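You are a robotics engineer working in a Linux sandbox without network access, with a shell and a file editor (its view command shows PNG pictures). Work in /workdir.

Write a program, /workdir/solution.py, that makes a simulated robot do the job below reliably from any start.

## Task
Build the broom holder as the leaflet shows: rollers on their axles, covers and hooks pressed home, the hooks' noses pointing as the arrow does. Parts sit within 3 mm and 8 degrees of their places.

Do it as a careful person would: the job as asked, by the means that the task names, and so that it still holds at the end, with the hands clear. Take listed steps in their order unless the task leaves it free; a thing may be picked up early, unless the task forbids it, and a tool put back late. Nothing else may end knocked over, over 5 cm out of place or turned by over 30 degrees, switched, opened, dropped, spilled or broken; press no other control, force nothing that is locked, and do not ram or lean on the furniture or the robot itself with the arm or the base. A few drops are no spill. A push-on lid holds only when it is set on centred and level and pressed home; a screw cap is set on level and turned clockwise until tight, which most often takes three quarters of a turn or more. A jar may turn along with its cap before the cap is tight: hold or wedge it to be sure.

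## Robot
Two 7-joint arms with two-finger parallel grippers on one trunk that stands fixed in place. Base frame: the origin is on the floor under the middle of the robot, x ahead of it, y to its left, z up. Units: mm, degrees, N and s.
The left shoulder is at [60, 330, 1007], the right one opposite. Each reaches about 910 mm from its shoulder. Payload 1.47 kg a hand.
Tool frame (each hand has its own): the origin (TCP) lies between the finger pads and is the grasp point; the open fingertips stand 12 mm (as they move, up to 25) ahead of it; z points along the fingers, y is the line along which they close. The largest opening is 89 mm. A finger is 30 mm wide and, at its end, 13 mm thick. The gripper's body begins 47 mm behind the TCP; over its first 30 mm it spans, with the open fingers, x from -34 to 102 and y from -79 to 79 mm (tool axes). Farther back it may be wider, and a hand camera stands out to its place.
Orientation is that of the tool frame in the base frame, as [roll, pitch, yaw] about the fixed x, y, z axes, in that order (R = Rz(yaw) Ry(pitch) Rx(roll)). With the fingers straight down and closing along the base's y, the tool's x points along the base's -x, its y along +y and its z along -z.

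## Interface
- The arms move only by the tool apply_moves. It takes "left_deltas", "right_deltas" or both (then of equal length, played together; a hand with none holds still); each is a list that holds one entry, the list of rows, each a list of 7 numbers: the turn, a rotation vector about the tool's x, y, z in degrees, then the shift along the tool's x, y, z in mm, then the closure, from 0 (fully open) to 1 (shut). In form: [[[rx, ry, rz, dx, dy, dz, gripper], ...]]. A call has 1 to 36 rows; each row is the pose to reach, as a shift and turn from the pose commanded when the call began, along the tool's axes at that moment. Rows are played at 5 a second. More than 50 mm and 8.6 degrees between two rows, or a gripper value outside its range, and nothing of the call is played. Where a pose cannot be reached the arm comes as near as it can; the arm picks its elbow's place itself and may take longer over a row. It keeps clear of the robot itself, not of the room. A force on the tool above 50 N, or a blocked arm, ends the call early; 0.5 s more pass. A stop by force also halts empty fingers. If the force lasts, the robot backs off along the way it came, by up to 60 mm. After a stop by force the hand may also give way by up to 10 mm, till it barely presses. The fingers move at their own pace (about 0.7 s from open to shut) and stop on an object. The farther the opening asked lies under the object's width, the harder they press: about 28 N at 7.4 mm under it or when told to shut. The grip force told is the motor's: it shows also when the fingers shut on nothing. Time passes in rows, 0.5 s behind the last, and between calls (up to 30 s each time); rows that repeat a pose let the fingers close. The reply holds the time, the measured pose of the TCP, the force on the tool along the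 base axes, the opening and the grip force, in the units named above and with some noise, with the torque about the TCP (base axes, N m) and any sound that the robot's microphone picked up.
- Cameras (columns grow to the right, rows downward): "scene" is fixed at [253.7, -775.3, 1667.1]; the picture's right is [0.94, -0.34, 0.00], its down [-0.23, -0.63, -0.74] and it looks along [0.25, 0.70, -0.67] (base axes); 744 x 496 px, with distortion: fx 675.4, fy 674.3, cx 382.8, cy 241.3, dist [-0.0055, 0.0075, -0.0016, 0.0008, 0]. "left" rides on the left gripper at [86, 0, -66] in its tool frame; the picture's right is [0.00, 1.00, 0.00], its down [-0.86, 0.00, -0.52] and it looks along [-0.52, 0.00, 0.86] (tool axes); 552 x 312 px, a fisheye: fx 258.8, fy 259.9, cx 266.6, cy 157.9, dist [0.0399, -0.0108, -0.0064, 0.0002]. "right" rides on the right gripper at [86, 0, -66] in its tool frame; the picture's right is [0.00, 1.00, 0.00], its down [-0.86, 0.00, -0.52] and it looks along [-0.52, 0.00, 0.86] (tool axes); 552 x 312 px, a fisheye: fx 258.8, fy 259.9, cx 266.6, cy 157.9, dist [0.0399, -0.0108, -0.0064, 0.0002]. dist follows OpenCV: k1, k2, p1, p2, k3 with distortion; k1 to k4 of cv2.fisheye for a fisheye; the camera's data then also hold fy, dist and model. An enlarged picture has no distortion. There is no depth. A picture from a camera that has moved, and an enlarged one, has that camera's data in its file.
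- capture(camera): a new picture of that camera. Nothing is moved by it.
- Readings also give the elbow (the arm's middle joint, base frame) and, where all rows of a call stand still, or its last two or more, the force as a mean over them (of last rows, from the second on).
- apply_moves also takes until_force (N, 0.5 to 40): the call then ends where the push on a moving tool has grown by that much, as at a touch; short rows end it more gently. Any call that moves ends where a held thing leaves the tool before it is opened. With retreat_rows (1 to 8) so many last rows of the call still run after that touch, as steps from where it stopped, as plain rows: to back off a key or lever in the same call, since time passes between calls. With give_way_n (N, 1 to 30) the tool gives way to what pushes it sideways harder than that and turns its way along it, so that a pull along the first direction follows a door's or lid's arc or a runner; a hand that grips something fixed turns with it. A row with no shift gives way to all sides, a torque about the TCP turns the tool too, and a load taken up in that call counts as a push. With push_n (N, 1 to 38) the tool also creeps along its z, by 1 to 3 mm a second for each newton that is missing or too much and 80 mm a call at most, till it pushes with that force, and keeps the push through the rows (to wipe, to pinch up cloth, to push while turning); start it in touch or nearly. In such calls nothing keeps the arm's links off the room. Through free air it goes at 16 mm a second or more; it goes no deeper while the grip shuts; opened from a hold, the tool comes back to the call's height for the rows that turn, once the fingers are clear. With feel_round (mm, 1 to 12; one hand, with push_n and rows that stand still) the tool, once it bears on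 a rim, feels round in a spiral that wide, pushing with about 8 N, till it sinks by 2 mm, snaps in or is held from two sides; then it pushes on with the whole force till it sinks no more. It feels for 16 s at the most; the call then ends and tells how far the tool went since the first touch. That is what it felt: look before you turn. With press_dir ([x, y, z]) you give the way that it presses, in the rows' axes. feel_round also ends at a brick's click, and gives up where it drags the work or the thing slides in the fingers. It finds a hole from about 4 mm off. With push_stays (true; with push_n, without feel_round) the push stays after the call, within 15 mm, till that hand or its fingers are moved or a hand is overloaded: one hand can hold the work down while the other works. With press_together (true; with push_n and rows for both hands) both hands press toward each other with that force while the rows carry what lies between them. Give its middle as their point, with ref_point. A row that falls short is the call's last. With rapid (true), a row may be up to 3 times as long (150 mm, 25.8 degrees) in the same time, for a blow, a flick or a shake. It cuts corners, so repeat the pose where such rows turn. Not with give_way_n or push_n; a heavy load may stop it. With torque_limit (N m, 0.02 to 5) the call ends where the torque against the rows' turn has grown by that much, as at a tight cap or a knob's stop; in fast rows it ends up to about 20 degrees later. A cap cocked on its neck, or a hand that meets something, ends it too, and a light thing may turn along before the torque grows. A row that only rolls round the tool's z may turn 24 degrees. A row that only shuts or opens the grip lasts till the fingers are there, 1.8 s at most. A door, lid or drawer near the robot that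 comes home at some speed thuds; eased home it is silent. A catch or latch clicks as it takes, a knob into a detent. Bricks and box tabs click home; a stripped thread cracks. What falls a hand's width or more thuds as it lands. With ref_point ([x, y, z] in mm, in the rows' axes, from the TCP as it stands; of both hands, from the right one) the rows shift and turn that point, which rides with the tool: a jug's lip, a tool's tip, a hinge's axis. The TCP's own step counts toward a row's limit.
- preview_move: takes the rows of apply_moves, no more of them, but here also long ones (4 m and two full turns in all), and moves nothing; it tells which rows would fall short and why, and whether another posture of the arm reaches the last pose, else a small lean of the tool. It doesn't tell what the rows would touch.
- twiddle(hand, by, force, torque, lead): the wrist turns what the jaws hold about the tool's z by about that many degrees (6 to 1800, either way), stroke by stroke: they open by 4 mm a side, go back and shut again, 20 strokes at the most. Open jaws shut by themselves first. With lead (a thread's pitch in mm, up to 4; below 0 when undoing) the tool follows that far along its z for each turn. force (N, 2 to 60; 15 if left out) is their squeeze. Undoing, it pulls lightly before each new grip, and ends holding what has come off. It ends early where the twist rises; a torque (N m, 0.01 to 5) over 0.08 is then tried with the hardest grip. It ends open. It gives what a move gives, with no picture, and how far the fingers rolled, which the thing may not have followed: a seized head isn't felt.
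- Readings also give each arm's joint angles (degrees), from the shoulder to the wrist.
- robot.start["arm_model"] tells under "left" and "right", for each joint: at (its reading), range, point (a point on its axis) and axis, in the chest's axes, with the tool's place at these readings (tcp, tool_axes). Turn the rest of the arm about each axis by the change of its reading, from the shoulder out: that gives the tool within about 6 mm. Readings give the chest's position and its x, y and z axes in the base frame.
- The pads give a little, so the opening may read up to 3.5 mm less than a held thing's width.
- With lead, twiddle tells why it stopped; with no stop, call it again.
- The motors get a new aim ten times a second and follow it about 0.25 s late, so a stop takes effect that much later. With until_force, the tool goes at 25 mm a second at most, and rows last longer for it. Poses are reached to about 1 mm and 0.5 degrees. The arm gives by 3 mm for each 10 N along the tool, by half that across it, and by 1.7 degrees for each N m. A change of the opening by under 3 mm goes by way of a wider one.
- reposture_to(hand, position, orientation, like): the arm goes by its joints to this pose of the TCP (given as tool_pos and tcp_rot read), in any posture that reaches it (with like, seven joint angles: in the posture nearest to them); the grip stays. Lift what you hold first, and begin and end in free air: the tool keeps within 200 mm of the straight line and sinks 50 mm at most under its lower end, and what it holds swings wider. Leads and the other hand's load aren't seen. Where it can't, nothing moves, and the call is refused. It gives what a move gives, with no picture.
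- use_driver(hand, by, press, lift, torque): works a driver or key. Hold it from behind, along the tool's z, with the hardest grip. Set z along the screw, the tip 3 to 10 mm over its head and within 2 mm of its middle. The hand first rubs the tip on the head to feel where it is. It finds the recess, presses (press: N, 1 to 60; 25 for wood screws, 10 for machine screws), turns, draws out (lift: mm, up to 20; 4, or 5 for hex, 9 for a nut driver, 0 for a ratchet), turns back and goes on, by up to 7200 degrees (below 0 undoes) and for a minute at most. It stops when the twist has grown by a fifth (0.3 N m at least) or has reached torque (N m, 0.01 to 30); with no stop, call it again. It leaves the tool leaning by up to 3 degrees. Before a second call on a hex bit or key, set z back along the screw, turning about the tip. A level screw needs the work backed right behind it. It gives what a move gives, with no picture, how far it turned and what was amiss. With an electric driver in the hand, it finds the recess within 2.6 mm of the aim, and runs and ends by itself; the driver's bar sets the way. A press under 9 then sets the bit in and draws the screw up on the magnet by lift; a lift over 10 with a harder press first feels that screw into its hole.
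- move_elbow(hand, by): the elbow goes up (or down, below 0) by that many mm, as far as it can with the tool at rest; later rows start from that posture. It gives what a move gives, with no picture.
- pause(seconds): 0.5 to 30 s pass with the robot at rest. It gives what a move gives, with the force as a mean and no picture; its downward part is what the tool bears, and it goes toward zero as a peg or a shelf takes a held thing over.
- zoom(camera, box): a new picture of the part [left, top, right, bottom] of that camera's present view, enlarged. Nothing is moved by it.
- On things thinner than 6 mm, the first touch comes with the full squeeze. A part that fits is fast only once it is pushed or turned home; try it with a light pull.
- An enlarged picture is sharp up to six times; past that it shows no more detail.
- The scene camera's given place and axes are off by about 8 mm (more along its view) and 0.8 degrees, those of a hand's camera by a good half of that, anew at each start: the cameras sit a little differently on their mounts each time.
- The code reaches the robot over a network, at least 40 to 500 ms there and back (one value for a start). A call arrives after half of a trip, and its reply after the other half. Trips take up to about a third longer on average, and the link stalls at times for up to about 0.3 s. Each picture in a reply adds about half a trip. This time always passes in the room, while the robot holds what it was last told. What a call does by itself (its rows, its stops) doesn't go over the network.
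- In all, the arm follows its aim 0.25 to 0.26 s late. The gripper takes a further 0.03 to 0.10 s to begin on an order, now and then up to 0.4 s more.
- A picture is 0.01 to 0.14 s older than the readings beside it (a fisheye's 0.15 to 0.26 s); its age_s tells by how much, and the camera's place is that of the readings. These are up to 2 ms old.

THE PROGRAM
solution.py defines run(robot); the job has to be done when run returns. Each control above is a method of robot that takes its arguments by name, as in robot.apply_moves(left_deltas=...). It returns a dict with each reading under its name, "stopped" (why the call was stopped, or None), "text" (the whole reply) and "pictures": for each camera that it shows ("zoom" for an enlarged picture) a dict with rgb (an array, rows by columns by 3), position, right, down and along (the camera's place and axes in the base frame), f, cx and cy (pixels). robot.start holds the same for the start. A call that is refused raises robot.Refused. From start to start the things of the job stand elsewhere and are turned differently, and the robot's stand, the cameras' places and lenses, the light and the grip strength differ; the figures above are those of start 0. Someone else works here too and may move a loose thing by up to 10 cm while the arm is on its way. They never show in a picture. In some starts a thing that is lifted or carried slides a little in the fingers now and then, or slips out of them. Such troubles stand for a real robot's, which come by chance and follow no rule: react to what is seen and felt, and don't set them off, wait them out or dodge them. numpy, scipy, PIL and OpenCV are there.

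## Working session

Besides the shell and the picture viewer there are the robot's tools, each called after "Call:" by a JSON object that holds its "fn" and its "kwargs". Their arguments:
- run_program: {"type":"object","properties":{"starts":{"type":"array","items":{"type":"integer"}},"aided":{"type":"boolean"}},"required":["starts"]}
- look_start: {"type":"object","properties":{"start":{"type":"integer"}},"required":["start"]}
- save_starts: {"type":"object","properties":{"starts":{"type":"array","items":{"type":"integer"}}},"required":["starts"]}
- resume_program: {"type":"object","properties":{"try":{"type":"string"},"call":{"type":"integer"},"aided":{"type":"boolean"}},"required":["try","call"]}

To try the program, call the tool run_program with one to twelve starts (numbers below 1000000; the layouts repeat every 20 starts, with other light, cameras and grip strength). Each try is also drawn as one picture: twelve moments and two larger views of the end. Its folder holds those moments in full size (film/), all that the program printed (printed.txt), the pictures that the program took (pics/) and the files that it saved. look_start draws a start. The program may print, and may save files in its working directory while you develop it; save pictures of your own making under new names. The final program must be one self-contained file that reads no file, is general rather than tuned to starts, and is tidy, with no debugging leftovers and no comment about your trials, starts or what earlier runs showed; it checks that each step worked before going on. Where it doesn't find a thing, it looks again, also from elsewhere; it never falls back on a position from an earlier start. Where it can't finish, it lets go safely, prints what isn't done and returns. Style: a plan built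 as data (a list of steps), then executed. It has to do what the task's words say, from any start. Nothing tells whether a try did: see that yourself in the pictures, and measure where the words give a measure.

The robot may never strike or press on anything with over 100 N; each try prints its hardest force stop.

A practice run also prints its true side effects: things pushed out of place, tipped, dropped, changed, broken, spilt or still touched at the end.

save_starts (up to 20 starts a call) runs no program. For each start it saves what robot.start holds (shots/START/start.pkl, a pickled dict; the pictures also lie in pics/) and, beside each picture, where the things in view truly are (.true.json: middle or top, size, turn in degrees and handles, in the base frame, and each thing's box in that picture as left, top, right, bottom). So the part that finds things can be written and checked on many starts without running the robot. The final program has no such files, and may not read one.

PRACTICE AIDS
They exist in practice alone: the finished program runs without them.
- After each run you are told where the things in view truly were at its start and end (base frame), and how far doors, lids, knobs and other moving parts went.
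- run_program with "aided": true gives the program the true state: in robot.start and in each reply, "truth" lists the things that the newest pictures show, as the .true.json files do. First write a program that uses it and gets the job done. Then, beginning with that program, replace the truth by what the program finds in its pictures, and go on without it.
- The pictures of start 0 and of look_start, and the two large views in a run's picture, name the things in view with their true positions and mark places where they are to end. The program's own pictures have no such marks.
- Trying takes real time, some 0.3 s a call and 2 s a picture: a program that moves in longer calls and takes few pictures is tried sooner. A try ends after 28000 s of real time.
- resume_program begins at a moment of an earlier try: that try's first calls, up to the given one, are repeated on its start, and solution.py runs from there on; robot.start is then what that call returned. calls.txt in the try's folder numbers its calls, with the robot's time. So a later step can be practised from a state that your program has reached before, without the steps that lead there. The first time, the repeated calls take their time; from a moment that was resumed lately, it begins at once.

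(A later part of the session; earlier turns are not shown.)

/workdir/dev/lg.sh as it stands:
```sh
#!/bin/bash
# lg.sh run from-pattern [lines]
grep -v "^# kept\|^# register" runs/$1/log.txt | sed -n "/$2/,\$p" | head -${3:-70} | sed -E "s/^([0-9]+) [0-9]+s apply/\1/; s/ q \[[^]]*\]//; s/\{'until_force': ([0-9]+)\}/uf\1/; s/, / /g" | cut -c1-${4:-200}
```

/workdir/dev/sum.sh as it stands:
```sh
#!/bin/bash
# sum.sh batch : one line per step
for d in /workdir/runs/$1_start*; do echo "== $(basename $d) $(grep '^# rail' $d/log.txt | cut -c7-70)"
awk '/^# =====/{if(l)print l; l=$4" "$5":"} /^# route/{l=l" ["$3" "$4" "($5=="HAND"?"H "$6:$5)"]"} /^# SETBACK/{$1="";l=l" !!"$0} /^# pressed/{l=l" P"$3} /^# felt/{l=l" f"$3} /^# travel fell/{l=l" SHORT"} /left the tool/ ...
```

```bash
cd /workdir; dev/sum.sh 017 | cut -c1-300; dev/lg.sh 017_start101 "===== the left roller" 200 210 | sed -n '/# route/,/SETBACK/p' | head -50
```

```text
== 017_start100  [639.8  19.6 762.3   0.    0.    0.1] [ 0.2 -0.2 -0.1  0.  -0. 
left roller: [2.9 l:5 seat] !! SETBACK the part is no longer where it was s0.00/t0 [2.6 r:2 seat] s0.97/t0
right roller: [3.9 l:14 seat] s0.94/t0
left cover: [6.9 l:135 seat] f1 s0.88/t0
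right cover: [4.8 l:51 seat] f1 s0.93/t2
left hook: [7.3 r:68 H l:18] repos f1 s0.84/t1
middle hook: [6.0 r:68 H l:4] f1 s0.93/t2
right hook: [8.5 r:93 REST] [4.1 l:83 H r:15] repos f1 s0.89/t0
== 017_start101  [689.9  19.6 762.4   0.   -0.    0.2] [ 0.2 -0.1 -0.3 -0.1 -0. 
left roller: [3.7 l:9 seat] s0.43/t13 !! SETBACK the part does not sit as it should s0.34/t13 [3.6 l:10 seat] f0 s0.97/t0
right roller: [6.6 l:10 seat] s0.92/t0
left cover: [8.0 l:23 REST] [22.0 l:w42 FETCH] [3.5 l:42 seat] f1 s0.90/t2
right cover: [3.0 r:3 seat] f1 s0.88/t0
left hook: [5.9 l:83 H r:17] f1 s0.91/t1
middle hook: [6.6 r:68 H l:5] DROP !! SETBACK the part is not in the fingers s0.00/t92 repos [4.2 l:83 H r:16] f1 s0.87/t0
right hook: [9.9 r:81 H l:13] f1 s0.75/t0
== 017_start102  [689.8 119.7 761.9   0.    0.    0.1] [ 0.2  0.1 -0.7  0.   0. 
left roller: [3.1 l:5 seat] s0.95/t0
right roller: [3.9 l:11 seat] s0.91/t0
left cover: [1.3 l:5 seat] f1 s0.92/t2
right cover: [22.9 l:w56 FETCH] [3.8 r:9 seat] f1 s0.96/t0
left hook: [7.1 r:83 H l:14] repos f1 s0.87/t0
middle hook: [5.7 l:83 H r:16] !! SETBACK the part is no longer where it was s0.02/t0 [4.7 l:83 H r:16] f1 repos s0.90/t2
right hook: [7.9 r:79 H l:12] f1 s0.87/t3
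== 017_start103  [639.7  69.6 762.2   0.    0.   -0.1] [ 0.  -0.2  0.1 -0.1 -0. 
left roller: [2.4 l:5 seat] s0.87/t0
right roller: [2.4 r:2 seat] s0.93/t0
left cover: [3.3 l:86 seat] f1 s0.89/t2
right cover: [2.9 l:35 seat] f1 s0.86/t0
left hook: [23.2 l:w14 FETCH] [4.9 l:83 H r:17] f1 s0.87/t1
middle hook: [6.3 l:68 H r:15] f1 s0.87/t1
right hook: [21.9 r:w54 FETCH] [4.1 l:83 H r:15] repos f1 s0.89/t1
== 017_start108  [639.6 -30.3 762.8   0.    0.   -0. ] [-0.1 -0.1  0.7  0.  -0. 
left roller: [2.3 r:2 seat] s0.30/t21 !! SETBACK the part does not sit as it should s0.29/t21 [1.9 r:2 seat] s0.97/t0
right roller: [22.9 l:w28 FETCH] [8.5 r:24 seat] s0.97/t180
left cover: [6.9 l:61 REST] DROP !! SETBACK the part is not in the fingers s0.00/t17 [6.1 l:92 seat] f1 s0.76/t1
right cover: [2.7 r:3 seat] f1 s0.92/t2
left hook: [22.3 r:w28 FETCH] [7.5 r:83 H l:18] repos f1 s0.77/t1
middle hook: [6.4 r:68 H l:4] f1 s0.83/t4
right hook: [6.6 r:42 H l:23] !! SETBACK the part is no longer where it was s0.02/t4 [4.5 r:32 H l:16] f1 s0.83/t0
== 017_start109  [739.9 -30.5 762.4   0.    0.    0.1] [ 0.1 -0.  -0.1 -0.   0. 
left roller: [4.7 l:10 seat] s0.96/t0
right roller: [6.8 r:11 seat] s0.96/t0
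left cover: [7.0 l:136 seat] f1 s0.91/t1
right cover: [None  ] [22.2 r:w42 FETCH] [4.3 r:54 seat] f1 s0.96/t0
left hook: [9.2 l:94 H r:24] f1 s0.94/t1
middle hook: [7.2 r:68 H l:5] f1 s0.85/t1
right hook: [23.0 r:w16 FETCH] [11.6 r:110 REST] [5.5 r:30 seat] f1 s0.81/t3
== 017_start117  [589.7  69.7 762.3  -0.    0.    0. ] [ 0.1  0.  -0.2  0.   0. 
left roller: [2.0 l:6 seat] repos s0.98/t0
right roller: [2.4 r:6 seat] s0.87/t0
left cover: [1.2 l:39 seat] repos f1 s0.95/t3
right cover: [2.7 l:7 seat] f1 s0.91/t2
left hook: [5.3 l:83 H r:16] f1 s0.89/t1
middle hook: [4.3 l:83 H r:15] f1 s0.93/t1
right hook: [5.8 r:83 H l:4] DROP !! SETBACK the part is not in the fingers s0.03/t1 [5.4 l:83 H r:15] repos f1 s0.90/t1
== 017_start118  [689.8 119.5 762.2   0.    0.    0. ] [ 0.1 -0.2 -0.2 -0.1 -0. 
left roller: [3.1 l:5 seat] s0.95/t0
right roller: [3.4 r:2 seat] s0.96/t0
left cover: [6.1 l:30 seat] f0 s0.89/t5 P1 s0.82/t0
right cover: [5.2 r:85 seat] f1 s0.94/t3
left hook: [7.5 r:83 H l:14] repos f1 s0.85/t0
middle hook: [8.2 l:96 H r:24] way0.5 way0.5 !! SETBACK there is no free way for the right hand s0.03/t92 [4.5 l:83 H r:16] f1 s0.78/t1
right hook: [5.9 r:68 H l:4] !! SETBACK the part is not seen well in the fingers repos s0.03/t92 [5.2 l:83 H r:16] !! SETBACK the part is no longer where it was repos s0.09/t92 [21.6 r:w54 FETCH] [4.4 l:83 H r:16] f1 s0.85/t1
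# route 3.7 l:9  seat lean 15/15 z 782
70 l 18  p [736.8 371.9 838.7] F [-0.1 -0.5 0.2] w 38.2
# take sup 0.98 miss 0 at [737.6 371.9 773.6] tilt 1 moved 0.58
72 l 4  p [737.5 371.5 824.2] F [-0.2 0.4 0.5] w 38.2
73 l 8 uf6 p [735.4 372.4 798.9] F [0.2 1.0 -0.2] w 38.2
74 l 3 uf6 p [736.2 371.5 798.2] F [-0.4 0.2 0.3] w 38.1
75 l 5  p [736.3 371.4 798.2] F [0.6 0.0 0.1] w 26.9
# gripped 26.9 26
76 l 4  p [735.6 371.1 827.7] F [0.5 0.5 0.1] w 26.9
77 l 16  p [699.4 72.7 842.2] F [-0.3 -0.6 -0.1] w 26.9
79 r 18  p [704.9 -61.2 848.4] F [-0.7 0.2 0.0] w 88.8
81 r 4  p [705.5 -104.7 890.8] F [-0.4 0.8 -0.6] w 88.8
# load 3 sup 0.92 miss 0 at [699.   72.9 815.5] tilt 2 change [-1.9  0.4  1.7  1.2  2.2 -2.7] | err [ 0.   1.9 -1.5] true tilt 1
83 r 18  p [390.8 -452.0 984.6] F [1.6 -0.8 0.3] w 88.8
84 l 3  p [698.5 72.7 833.0] F [0.1 0.0 0.6] w 26.9
85 l 3  p [698.1 71.8 832.9] F [-1.0 -0.6 -1.0] w 26.9
86 l 9 uf6 p [698.7 71.9 827.6] F [0.2 0.3 0.2] w 26.9 stopped in row 6 (left hand): the force on the tool changed by as much as was asked; the commanded pose now lies on the row's line as far along as the tool
# put_in [ 0.4 -0.1 19.7]
87 l 5  p [698.7 71.9 827.8] F [0.1 0.0 0.2] w 38.4
88 l 5  p [699.0 71.8 868.3] F [0.1 0.6 0.5] w 38.4
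89 l 4  p [691.4 112.1 882.3] F [-0.9 0.5 0.1] w 88.6
91 l 23  p [607.4 110.4 884.3] F [-0.2 0.2 -0.1] w 88.6
93 l 15  p [703.0 176.8 877.2] F [0.1 -0.2 -0.5] w 88.6
# seat sup 0.43 miss 0 at [697.   71.7 788.8] tilt 11 [-2.6 -2.4  7.7 -4.3 10.4  4.9] | err [-1.  -0.3 -6.2] true tilt 13
# SETBACK the part does not sit as it should
# route 3.6 l:10  seat lean 16/30 z 779
127 l 17  p [693.7 68.0 865.5] F [-0.1 0.1 0.8] w 37.6
# take sup 0.98 miss 0 at [698.   72.  796.9] tilt 14 moved 0.5
129 l 4  p [694.4 68.1 848.0] F [0.8 0.5 1.1] w 37.6
130 l 8 uf6 p [697.3 68.2 821.9] F [-0.6 0.4 0.2] w 37.6
131 l 5  p [696.9 67.8 822.0] F [-0.1 -0.8 0.4] w 26.3
# gripped 26.3 26
132 l 4  p [695.5 68.2 852.3] F [-0.6 -0.3 -0.4] w 26.3
133 l 7  p [698.2 74.4 840.6] F [-0.2 0.3 0.5] w 26.3
134 223s move_ l 0 {'hand': 'left' 'by': 200} p [698.4 74.5 841.0] F [-0.2 -0.8 -0.5] w 26.3 left hand out of reach approached as far as the arm can: row 1
136 r 16  p [674.5 -59.8 863.7] F [-0.5 0.7 -0.9] w 88.8
138 r 8  p [631.3 -55.9 947.1] F [0.1 -0.1 -0.1] w 88.8
# load 3 sup 0.77 miss 0 at [697.9  73.1 812.1] tilt 4 change [-2.3  0.7  2.8 -2.5  3.8 -0.6] | err [-0.1  2.1 -0.9] true tilt 3
140 r 15  p [391.0 -451.1 986.4] F [-0.8 -0.9 -0.8] w 88.8
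141 235s move_ r 0 {'hand': 'right' 'by': 200} p [391.3 -450.9 986.0] F [-0.5 -0.2 0.0] w 88.8 right hand out of reach approached as far as the arm can: row 1
142 l 3  p [697.5 72.8 836.6] F [0.3 0.2 -0.5] w 26.3
143 l 3  p [696.7 72.9 834.6] F [0.2 -0.3 -0.9] w 26.3
144 l 3  p [696.9 72.0 835.2] F [-0.6 0.0 -0.1] w 26.3
145 l 10 uf6 p [696.9 72.4 830.7] F [-0.2 -0.1 -0.6] w 26.3 stopped in row 6 (left hand): the force on the tool changed by as much as was asked; the commanded pose now lies on the row's line as far along as the
# put_in [ 0.1  0.2 20.8]
146 l 3 {'feel_round': 4 'push_n': 10 'press_dir': [-0.44013989582708585 0.04541800575511902 0.8967798374487187]} p [697.0 73.5 814.7] F [-0.3 0.2 0.5] w 26.3 the left tool went since the first touch: [0.0 0.9 
# felt 0 [0.2 1.  4.8]
148 r 17  p [673.0 -58.5 837.3] F [0.5 0.5 -0.4] w 88.8
150 r 13  p [701.4 -17.3 846.6] F [-0.1 -0.3 0.8] w 88.8
# load 3 sup 0.87 miss 0 at [698.3  74.6 785.1] tilt 2 change [-0.8 -0.4  0.8  1.2  1.   0.7] | err [-0.7  1.6 -1.9] true tilt 3
```

```bash
cd /workdir; ls; wc -l src/*.py; cat build.sh; cat src/60_job.py
```

```text
__pycache__
build.sh
dev
mont.py
pics
runs
shots
solution.py
src
src_010
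src_014
start0
  100 src/00_head.py
  102 src/10_shapes.py
   46 src/15_hand.py
  199 src/20_rail.py
  123 src/25_parts.py
  131 src/30_bench.py
  195 src/40_arm.py
  240 src/50_plan.py
  502 src/60_job.py
 1638 total
#!/bin/bash
# build.sh dev | final
cd /workdir
if [ "$1" = final ]; then cat src/*.py | grep -v '#dev$' > solution.py; else cat src/*.py dev/harness.py $2 > solution.py; fi
python -m py_compile solution.py && wc -l solution.py


# ---------------------------------------------------------------- the job

Step = namedtuple("Step", "what kind seat")
PLAN = [Step("the left roller on its axle", ROLLERS, (8, 53.5, 8)),
        Step("the right roller on its axle", ROLLERS, (8, -78.5, 8)),
        Step("the left cover pressed home", COVERS, (8, 33, 32)),
        Step("the right cover pressed home", COVERS, (8, -99, 32)),
        Step("the left hook pressed home", HOOKS, (-26, 124, 10)),
        Step("the middle hook pressed home", HOOKS, (-26, 0, 10)),
        Step("the right hook pressed home", HOOKS, (-26, -124, 10))]

# Yaw (to the arm's own side), lean, distance and sideways offset of the views that calibrate a camera.
RAIL_VIEWS = [(-30, 10, 280, 30), (-90, 25, 240, 0), (-20, 35, 220, -30), (20, 15, 260, 60),
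              (30, 55, 240, 30), (105, -22, 240, 50), (-90, 55, 230, 0), (-140, -22, 240, -20)]
DETOURS = [(0, 0), (50, 0), (0, 70), (90, 50), (40, 150), (110, 130), (110, 220)]    # back along the tool, and aside
LOOKOUTS = [(640, 0, 760), (560, -120, 760), (700, 150, 760), (600, 60, 800)]    # where to look for the rail
ATTEMPTS = 6
Failures = namedtuple("Failures", "spots tools")    # where picks have been tried, and how


def middle_of(fit):
    return apply(fit.pose, fit.shape.middle)


def around(point, reach):
    """The region above the table round a point of the rail's frame."""
    return np.clip([point - [reach, reach, 99], point + [reach, reach, 99]], *SEARCHED)


class Job:
    def __init__(self, robot):
        readings = dict(robot.start, lenses=robot.start["pictures"])
        self.arms = left, right = [Arm(robot, readings, name) for name in ("left", "right")]
        left.other, right.other = right, left
        self.bench, self.chance = None, np.random.default_rng(0)

    # ------------------------------------------------------------ moving

    def free_way(self, arm, start, target, opening=None):
        """Poses that lead a hand above the things on the table and round the other arm, if there are any."""
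        boxes = np.concatenate([hand_boxes(*sorted((arm.opening, arm.opening if opening is None else opening))),
                                arm.boxes[-1:]])
        points, best = box_skin(boxes, 16), (0.5, None)
        for back, aside in DETOURS:
            way = arm.way(*[moved(T @ shift(z=-back), aside * arm.side * Y) for T in (start, target)], 12)
            if self.bench:
                heights = way[:, 2, 3] + np.maximum(18 - self.bench.room(self.bench.wide, way, points), 0)
                heights = maximum_filter1d(heights, 5) if np.any(heights > way[:, 2, 3]) else heights
                way[:, 2, 3] = np.minimum(np.maximum.accumulate(heights), np.maximum.accumulate(heights[::-1])[::-1])
            ease = arm.ease(np.concatenate([np.linspace(start, way[0], 6), way[1::2], np.linspace(way[-1], target, 6)]),
                            boxes)
            if ease > best[0]:
                best = (ease, [way[0], *way[3:-1:3], way[-1]])
            if ease > 0.9:
                break
        note("way", arm.name, best[0], back, aside) if back else None  #dev
        return best[1]

    def travel(self, arm, target, opening=None):
        """Takes a hand to a pose, if need be by way of its parking place."""
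        way = self.free_way(arm, arm.tool, target, opening)
        if not way:
            legs = [self.free_way(arm, *ends, opening) for ends in ((arm.tool, arm.parking), (arm.parking, target))]
            if not all(legs):
                raise Setback(f"there is no free way for the {arm.name} hand")
            way = [*legs[0], arm.parking, *legs[1]]
        way = [T for T in way if min(arm.miss(T), np.abs(T - target).max() * 99) > 2]
        stopped = arm.play(way + [target], opening)
        self.check_load(arm)
        if stopped or arm.miss(target) > 8:
            note("travel fell short", arm.name, arm.miss(target), stopped)  #dev
            raise Setback(f"the {arm.name} hand does not get through")
        arm.raise_elbow()

    def park(self, arm):
        """Takes a hand to its side of the robot, and unwinds joints that have wandered."""
        if arm.parked:
            return
        for mover in (arm, arm.other) * 3:
            if self.free_way(arm, arm.tool, arm.parking) or mover.parked:
                break
            mover.back_off()
        try:
            self.travel(arm, arm.parking, None if arm.load else FULL_OPENING)
        except Setback:
            if not arm.other.parked:
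                raise
            arm.play([moved(arm.tool, Z * max((arm.parking - arm.tool)[2, 3], 0))])
            if (arm.parking - arm.tool)[2, 3] > 40:
                raise
            arm.reposture(arm.parking)
        if np.abs(arm.read("joint angles"))[[0, 2, 4]].max() > 75:
            with contextlib.suppress(Setback):
                arm.reposture(arm.parking)

    @staticmethod
    def check_load(arm):
        if arm.load and arm.opening < 3:
            arm.load = None
            raise Setback("the part is not in the fingers")

    # ------------------------------------------------------------ looking

    def overview(self, arm, centre, offsets):
        """Wide pictures of the table from above its near edge."""
        self.park(arm.other)
        views = []
        for y in offsets:
            self.travel(arm, arm.aimed(centre + [0, y * arm.side, 0], 420, 0, 42, 15), FULL_OPENING)
            views.append(arm.look())
        return views

    def calibrate(self, arm, guess):
        """Finds the rail's marks from several sides, and with them the camera's place on the hand."""
        self.park(arm.other)
        views, sightings, rail = [], [], guess
        for yaw, lean, distance, aside in RAIL_VIEWS:
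            point = guess[:3, 3] + [0, aside * arm.side, 16]
            changes = grid((0, -20, 20), (0, -10, 10, 22))
            tools = np.array([arm.aimed(point, distance, (yaw + a) * arm.side, lean + b) for a, b in changes])
            cost = arm.effort(tools, 66) + np.linalg.norm(changes * [1, 2], axis=1) / 15
            if not np.isfinite(cost.min()):
                continue
            self.travel(arm, tools[cost.argmin()], FULL_OPENING)
            views.append(arm.look(guess[:3, 3] + 16 * Z, 140))
            if len(views) == 1:
                guess = rail = max((guess, guess @ turn(Z, 180)),
                                   key=lambda T: sum(s.score for s in sight_marks(views[0], T, 18)))
            sightings += sight_marks(views[-1], rail, 18 if len(views) == 1 else 10 if len(views) < 4 else 6)
            if len(sightings) >= 4:
                rail, arm.mount = fit_rail(sightings, guess)
        sightings = [s for view in views for s in sight_marks(view, rail, 2)]
        if len(sightings) < 20:
            arm.mount = CAMERA_MOUNT
            raise Setback("its marks are not seen")
        rail, arm.mount = fit_rail(sightings, guess)
        return rail, sightings

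    def measure_rail(self, centre):
        match, guess = rough_rail(self.overview(self.arms[1], centre, (140, 0)), centre[2])
        note("rough", match, step_of(guess))  #dev
        if match < 0.5:
            raise Setback("it is not seen")
        self.bench = Bench(guess)
        (first, second), sightings = zip(*[self.calibrate(arm, guess) for arm in self.arms[::-1]])
        if np.linalg.norm(step_of(inv(first) @ second)) > 8:
            raise Setback("the two cameras disagree")
        rail = first @ nudge(step_of(inv(first) @ second) / 2)
        for arm, seen in zip(self.arms[::-1], sightings):
            arm.mount = fit_rail(seen, rail, (0.1, 0.1, 0.1, 0.03, 0.03, 0.1))[1]
            note("mount", arm.name, step_of(inv(CAMERA_MOUNT) @ arm.mount), len(seen))  #dev
        self.bench = Bench(rail)
        note("rail", step_of(rail), step_of(inv(first) @ second))  #dev

    def find_rail(self):
        """Finds the rail, looking from other places if need be; tells whether it is found."""
        for centre in np.array(LOOKOUTS, float):
            try:
                self.clear_hands()
                self.measure_rail(centre)
                return True
            except Setback as setback:
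                print("finding the rail:", setback)
        return False

    def survey(self):
        """Finds where loose parts lie; no two surveys look from quite the same places."""
        centre = apply(self.bench.rail, [-40, 0, 0]) + np.r_[self.chance.uniform(-20, 20, 2), 0]
        views = [view for arm in sorted(self.arms, key=lambda arm: arm.parked)
                 for view in self.overview(arm, centre, (70, 230, 390))]
        self.bench.note_loose(views, SEARCHED, 3)
        note("survey", [(c, [(*p.round()[:2], int(a)) for p, a in self.bench.spots(c)]) for c in LEVELS])  #dev

    def views_of(self, arm, points, count, radius, earlier=()):
        """Pictures of the points from directions that differ from each other and from the earlier views."""
        middle, other = points.mean(0), arm.other
        tools = np.array([arm.aimed(middle, distance, arm.bearing(middle) + yaw, lean, up, aside)
                          for distance, yaw, lean, (up, aside) in itertools.product(
                              (200, 260, 330), range(-120, 121, 30), (-20, 0, 20, 40, 55),
                              ((5, 0), (14, -30), (14, 30), (20, 0)))])
        cost, boxes = arm.effort(tools), hand_boxes(FULL_OPENING, FULL_OPENING)
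        tools, cost = tools[np.isfinite(cost)], cost[np.isfinite(cost)]
        usable = (self.bench.room(self.bench.wide, tools, box_skin(boxes, 16)) > 18) & (arm.gap(tools, boxes) > 32)
        tools, cost = tools[usable], cost[usable]
        if not len(tools):
            return []
        eyes = (tools @ arm.mount)[:, :3, 3]
        local, screen = apply(inv(other.tool), points), hand_boxes(other.opening, other.opening)
        hidden = [np.mean(boxes_hide(screen, apply(inv(other.tool), eye), local) | self.bench.hides(eye, points))
                  for eye in eyes]
        cost = cost / 2 + 6 * np.array(hidden) + np.linalg.norm(eyes - middle, axis=1) / 120
        cost += self.chance.uniform(0, 0.2, len(cost))
        views = []
        for _ in range(count + 8):
            if len(views) == count or not np.isfinite(cost).any():
                break
            spread = np.min([np.full(len(eyes), 60.0)] + [angle(eyes - middle, view.pose[:3, 3] - middle)
                                                          for view in (*earlier, *views)], 0)
            turning = np.degrees(Rotation.from_matrix(inv(arm.tool)[:3, :3] @ tools[:, :3, :3]).magnitude())
            best = np.argmin(cost - spread / 12 + turning / 120)
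            cost[best] = np.inf
            if other.parked or self.free_way(arm, tools[best], arm.parking, FULL_OPENING):
                with contextlib.suppress(Setback):
                    self.travel(arm, tools[best], FULL_OPENING)
                    views.append(arm.look(middle, radius))
        return views

    def nearest(self, point, preference):
        """The arm that is best placed to look at a point, with the other one out of its way."""
        arm = min(self.arms, key=lambda a: np.linalg.norm(a.shoulder - point) + preference * a.parked)
        self.park(arm.other)
        return arm

    def identify(self, shape, views, point):
        """The best fit of a part that lies near a point."""
        bench = self.bench
        masks = [soft_mask(view, shape.colour, point) for view in views]
        ground = point[2] - bench.height_over(bench.kit, apply(inv(bench.rail), point))
        starts = guesses(shape, views, masks, point, ground, 20 if shape is HOOK else 10)
        if shape.round:
            starts += [moved(T, apply(starts[0], shape.middle) - apply(T, shape.middle))
                       for T in (np.eye(4), *resting(shape, [turn(Y, 90)], (0, 45, 90, 135)))]
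        elif shape is COVER:
            starts += [T @ shift(z=5) @ turn(Y, 180) @ shift(z=-5) for T in starts]

        def merit(fit):
            sunk = -bench.height_over(bench.floor, apply(inv(bench.rail) @ fit.pose, shape.vertices)).min()
            return fit.support - np.clip((sunk - 3) / 15, 0, 0.4) - 0.12 * (shape is COVER and fit.pose[2, 2] < 0)

        return max((refine(shape, T, views, bench) for T in starts), key=merit)

    def examine(self, shape, spot):
        """Looks closely at a spot of the rail's frame; gives the part that lies there, if any."""
        bench, point = self.bench, apply(self.bench.rail, spot)
        arm, views, fit = self.nearest(point, 60), [], None
        for count in (3, 2):
            views += self.views_of(arm, point + 12 * np.vstack([X, Y, -X, -Y]), count, 65, views)
            bench.note_loose(views, around(spot, 55), 2)
            near = [p for p, _ in bench.spots(shape.colour) if np.linalg.norm((p - spot)[:2]) < 45]
            if not near:
                return None
            point = apply(bench.rail, min(near, key=lambda p: np.linalg.norm(p - spot)))
            fit = self.identify(shape, views, point)
            note("examine", shape.name, point, show(fit), truth(fit))  #dev
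            keep("examine", views, fit)  #dev
            if fit.support > 0.72:
                break
        if fit.support < 0.58:
            return None
        bench.note_loose(views, around(apply(inv(bench.rail), middle_of(fit)), 45), 2, [fit])
        return fit

    def measure_load(self, arm):
        """Finds how the part sits in the fingers, with both hands' cameras."""
        shape, place = arm.load.shape, arm.tool @ arm.load.pose
        views = [arm.look(apply(place, shape.middle), 45)]
        views += self.views_of(arm.other, apply(place, shape.skin[::40]), 2, 60, views)
        self.check_load(arm)
        frame = pose(arm.tool[:3, :3], apply(place, shape.middle))
        fit = refine(shape, place, views, self.bench, (6, 2, 6, 5, 15, 5), frame, FAR_REACHES)
        note("load", len(views), show(fit), "change", step_of(inv(frame) @ fit.pose @ inv(place) @ frame), truth(fit))  #dev
        keep("load", views, fit)  #dev
        if fit.support < 0.5:
            raise Setback("the part is not seen well in the fingers")
        arm.load = fit._replace(pose=inv(arm.tool) @ fit.pose)

    # ------------------------------------------------------------ handling

    def take(self, arm, fit, grasp, way):
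        """Comes in along a direction, makes sure that the part is still there, and grips it."""
        self.travel(arm, moved(fit.pose @ grasp.tool, -42 * way), grasp.width + grasp.spare)
        view = arm.look(middle_of(fit), 45)
        again = refine(fit.shape, fit.pose, [view], self.bench, (0.4, 0.4, 0.4, 0.4, 0.4, 0.4), reaches=(3, 2, 1.2))
        note("take", show(again), "moved", apart(fit.shape, fit.pose, again.pose))  #dev
        keep("take", [view], again)  #dev
        if again.support < 0.4:
            raise Setback("the part is no longer where it was")
        tool = again.pose @ grasp.tool
        arm.settle(moved(tool, -26 * way))
        if not arm.play([tool], pace=5, until_force=6) and arm.miss(tool) > 1.2:
            arm.play([tool], until_force=6)
        if arm.miss(tool) > 3.5:
            arm.play([moved(tool, -42 * way)], pace=15)
            raise Setback("the fingers meet something")
        arm.grip(0)
        arm.load = again._replace(pose=inv(arm.tool) @ again.pose)
        arm.load.pose[1, 3] = inv(grasp.tool)[1, 3]
        note("gripped", arm.opening, grasp.width)  #dev
        if arm.opening < 4 or not -2 - grasp.leeway < arm.opening - grasp.width < grasp.leeway:
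            arm.load = None
            arm.grip(min(grasp.width + SPARE + 6, FULL_OPENING))
            arm.play([moved(tool, -42 * way)], pace=15)
            raise Setback("the fingers do not close on the part as they should")

    def release(self, arm, way):
        """Opens the fingers a little and draws them off the part."""
        arm.grip(arm.opening + SPARE)
        arm.load = None
        arm.play([moved(arm.tool, -40 * way)], pace=15)

    def hand_over(self, giver, meeting, grasp):
        self.travel(giver, meeting @ inv(giver.load.pose))
        self.measure_load(giver)
        fit = giver.load._replace(pose=giver.tool @ giver.load.pose)
        self.take(giver.other, fit, grasp, (fit.pose @ grasp.tool)[:3, 2])
        self.release(giver, giver.tool[:3, 2])
        self.check_load(giver.other)
        self.park(giver)

    def lay_down(self, arm, tool):
        """Lowers the hand to a pose at which the part meets the board, and lets go."""
        self.travel(arm, moved(tool, 35 * Z))
        arm.play([moved(tool, -8 * Z)], pace=3, until_force=3)
        left = arm.load._replace(pose=arm.tool @ arm.load.pose)
        self.release(arm, way_in(arm.tool))
        self.bench.note_part(left)

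    def set_aside(self, arm):
        """Puts what the hand holds on a free place of the board, leaning as it is or upright."""
        width, tools, spare = round(arm.opening), [], []
        points = np.vstack([apply(arm.load.pose, arm.load.shape.vertices), *hand_skin(width, SPARE)])
        for attitude in (pose(arm.tool[:3, :3]), leaning(0, 0)):
            part = apply(attitude @ arm.load.pose, arm.load.shape.vertices)
            lowest = min(part[:, 2].min(), apply(attitude, points[len(part):])[:, 2].min() - 1.5)
            for place, yaw in itertools.product(self.bench.free_places(), range(0, 360, 20)):
                tools.append(place @ turn(Z, yaw) @ shift(*-part.mean(0)[:2], -lowest) @ attitude)
                spare.append(part[:, 2].min() - lowest + (attitude[2, 2] == -1))
        tools = np.array(tools)
        cost = np.minimum(arm.effort(tools), 50) + np.minimum(risk(self.bench, shift(z=3) @ tools, width), 20) + spare
        cost += self.chance.uniform(0, 0.5, len(cost))
        self.lay_down(arm, tools[cost.argmin()])

    def put_in(self, arm, kind, seat, end):
        """Lines the part up over its seat, lowers it to end, presses it home and lets go."""
        up = seat[:3, 2]
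        entry = moved(end, up * (kind.entry - (end - seat)[:3, 3] @ up))

        def entered():
            self.check_load(arm)
            return arm.snaps or kind.has_entered(seat, arm.tool @ arm.load.pose)

        for _ in range(3):
            self.travel(arm, moved(entry, 12 * up) @ inv(arm.load.pose))
            self.measure_load(arm)
            self.park(arm.other)
            grip = inv(arm.load.pose)
            grip = shift(*DEV.get('miss', (0, 0))) @ grip  #dev
            arm.settle(moved(entry, 3 * up) @ grip, 1.0)
            arm.play([moved(end, -2 * up) @ grip], pace=2.5, until_force=6)
            note("put_in", (arm.tool @ arm.load.pose - seat)[:3, 3])  #dev
            if DEV.get('letgo') and kind.press: return self.release(arm, way_in(arm.tool))  #dev
            if not (arm.snaps if kind.press else entered()):
                arm.feel_in(-up, 22 if kind.press else 10)
                note("felt", arm.snaps, (arm.tool @ arm.load.pose - seat)[:3, 3])  #dev
                if not arm.snaps:
                    with contextlib.suppress(Setback):
                        self.measure_load(arm)
                    self.park(arm.other)
            if entered():
                return self.release(arm, way_in(arm.tool))
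            arm.play([moved(arm.tool, 15 * up)], pace=5)
        raise Setback("the part does not go in")

    def press_home(self, kind, place, force):
        """Presses on the part with a corner of the shut fingers."""
        point = apply(place, kind.press)
        tools = np.array([moved(T, point - apply(T, [-13.5, 0, fingertips(0)])) for T in
                          [leaning(yaw, lean) for yaw in range(-90, 91, 30) for lean in (12, 25, 38)]])
        if kind is HOOKS:
            tools = tools[tools[:, :3, 0] @ place[:3, 0] > 0.7]
        cost = np.array([arm.effort(tools) + arm.parked for arm in self.arms])
        a, i = np.unravel_index((cost + risk(self.bench, tools, 0, 0)).argmin(), cost.shape)
        arm, tool = self.arms[a], tools[i]
        self.park(arm.other)
        self.travel(arm, moved(tool, 25 * Z), 0)
        arm.settle(moved(tool, 8 * Z))
        arm.play([moved(tool, -6 * Z)], pace=2, until_force=3)
        inward = unit((arm.shoulder - point) * [1, 1, 0])    # the arm gives outward under a load
        arm.play([moved(arm.tool, 14 * inward - 32 * Z)], pace=1.5, until_force=force)
        note("pressed", arm.snaps, (arm.tool - tool)[:3, 3], arm.read("force"))  #dev
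        arm.play([moved(arm.tool, 30 * Z)], pace=8)

    def check_seat(self, kind, seat):
        """The part as it is seen on its seat."""
        point = apply(seat, kind.shape.middle)
        views = self.views_of(self.nearest(point, 100), apply(seat, kind.shape.skin[::40]), 3, 60)
        fit = refine(kind.shape, moved(seat, Z), views, self.bench, (3, 3, 8, 10, 10, 10), reaches=FAR_REACHES)
        note("seat", show(fit), step_of(inv(seat) @ fit.pose), truth(fit))  #dev
        keep("seat", views, fit)  #dev
        return fit

    # ------------------------------------------------------------ one step of the plan

    def find_part(self, kind, seat, failures):
        """A loose part of a kind and the route for it; places and grasps that have failed come last."""
        bench, goal = self.bench, apply(inv(self.bench.rail), seat[:3, 3])

        def rank(entry):
            spot, breadth = entry
            failed = sum(np.linalg.norm((place - spot)[:2]) < 30 for place in failures.spots)
            in_the_way = np.linalg.norm((goal - spot)[:2]) < 40
            return 900 * (breadth < kind.breadth) + 500 * failed - 1200 * in_the_way - spot[1] * np.sign(goal[1] + 1)

        for spot, _ in sorted(bench.spots(kind.shape.colour), key=rank)[:3]:
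            fit = self.examine(kind.shape, spot)
            route = fit and Planner(bench, self.arms, kind, failures.tools).best(fit.pose, seat)
            note("route", tell(route))  #dev
            failures.spots.append(spot)
            if route:
                return fit, route
            if fit:
                bench.note_part(fit)
        raise Setback(f"no {kind.shape.name} is found that can be picked")

    def bring(self, kind, seat, failures):
        """Takes a loose part to its seat, if need be by way of a rest on the board."""
        for _ in range(5):
            fit, route = self.find_part(kind, seat, failures)
            arm, grasp = route.first
            failures.tools.append(route.pick @ grasp.tool)
            self.park(arm.other)
            self.take(arm, fit._replace(pose=route.pick), grasp, way_in(route.pick @ grasp.tool))
            arm.play([moved(arm.tool, 30 * Z)], pace=15)
            self.check_load(arm)
            if route.meeting is not None:
                self.hand_over(arm, route.meeting, route.last.grasp)
            if route.seated:
                return self.put_in(route.last.arm, kind, seat, route.end)
            if route.end is None:
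                self.set_aside(arm)
            else:
                self.lay_down(arm, route.end @ inv(arm.load.pose))
        raise Setback("the part does not come to lie well")

    def clear_hands(self):
        """Sets down what the hands hold and takes them out of the way."""
        for arm in sorted(self.arms, key=lambda arm: bool(arm.load)):
            if not arm.parked:
                arm.back_off()
            if arm.load and arm.opening > 3:
                self.set_aside(arm)
            arm.load = None
            self.park(arm)

    def secure(self, kind, seat):
        """Tells whether the part is home on its seat, after pressing it there if need be."""
        for presses in range(3):
            fit, snapped = self.check_seat(kind, seat), any(arm.snaps for arm in self.arms)
            if fit.support < 0.5 or not kind.has_entered(seat, fit.pose):
                return snapped
            proud = (middle_of(fit) - apply(seat, kind.shape.middle)) @ seat[:3, 2]
            if proud < 3.2 and (snapped or not kind.press or (presses == 2 and proud < 2)):
                return True
            if not kind.press:
                return False
            if presses < 2:
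                self.press_home(kind, fit.pose, 28 + 8 * presses)
        if not snapped:
            raise Setback("the part is stuck short of home")
        return True

    def attempt(self, kind, seat, failures, first):
        if not first:
            self.clear_hands()
            if self.secure(kind, seat):
                return
        if not (first and any(breadth >= kind.breadth for _, breadth in self.bench.spots(kind.shape.colour))):
            self.survey()
        self.bring(kind, seat, failures)
        if not self.secure(kind, seat):
            raise Setback("the part does not sit as it should")

    def carry_out(self, step):
        """Does one step of the plan and tells whether it is seen to be done."""
        note("=====", step.what)  #dev
        seat, failures = self.bench.rail @ shift(*step.seat), Failures([], [])
        for arm in self.arms:
            arm.snaps = 0
        for attempt in range(ATTEMPTS):
            try:
                self.attempt(step.kind, seat, failures, first=not attempt)
            except Setback as setback:
                note("SETBACK", setback)  #dev
                print(f"{step.what}: {setback}")
            else:
                self.bench.note_mounted(Fit(step.kind.shape, seat, 1.0))
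                return True
        return False


def run(robot):
    job, steps = Job(robot), list(PLAN)
    if job.find_rail():
        while steps and job.carry_out(steps[0]):
            steps.pop(0)
    for _ in range(3):
        with contextlib.suppress(Setback):
            job.clear_hands()
    for step in steps:
        print("not done:", step.what)
```

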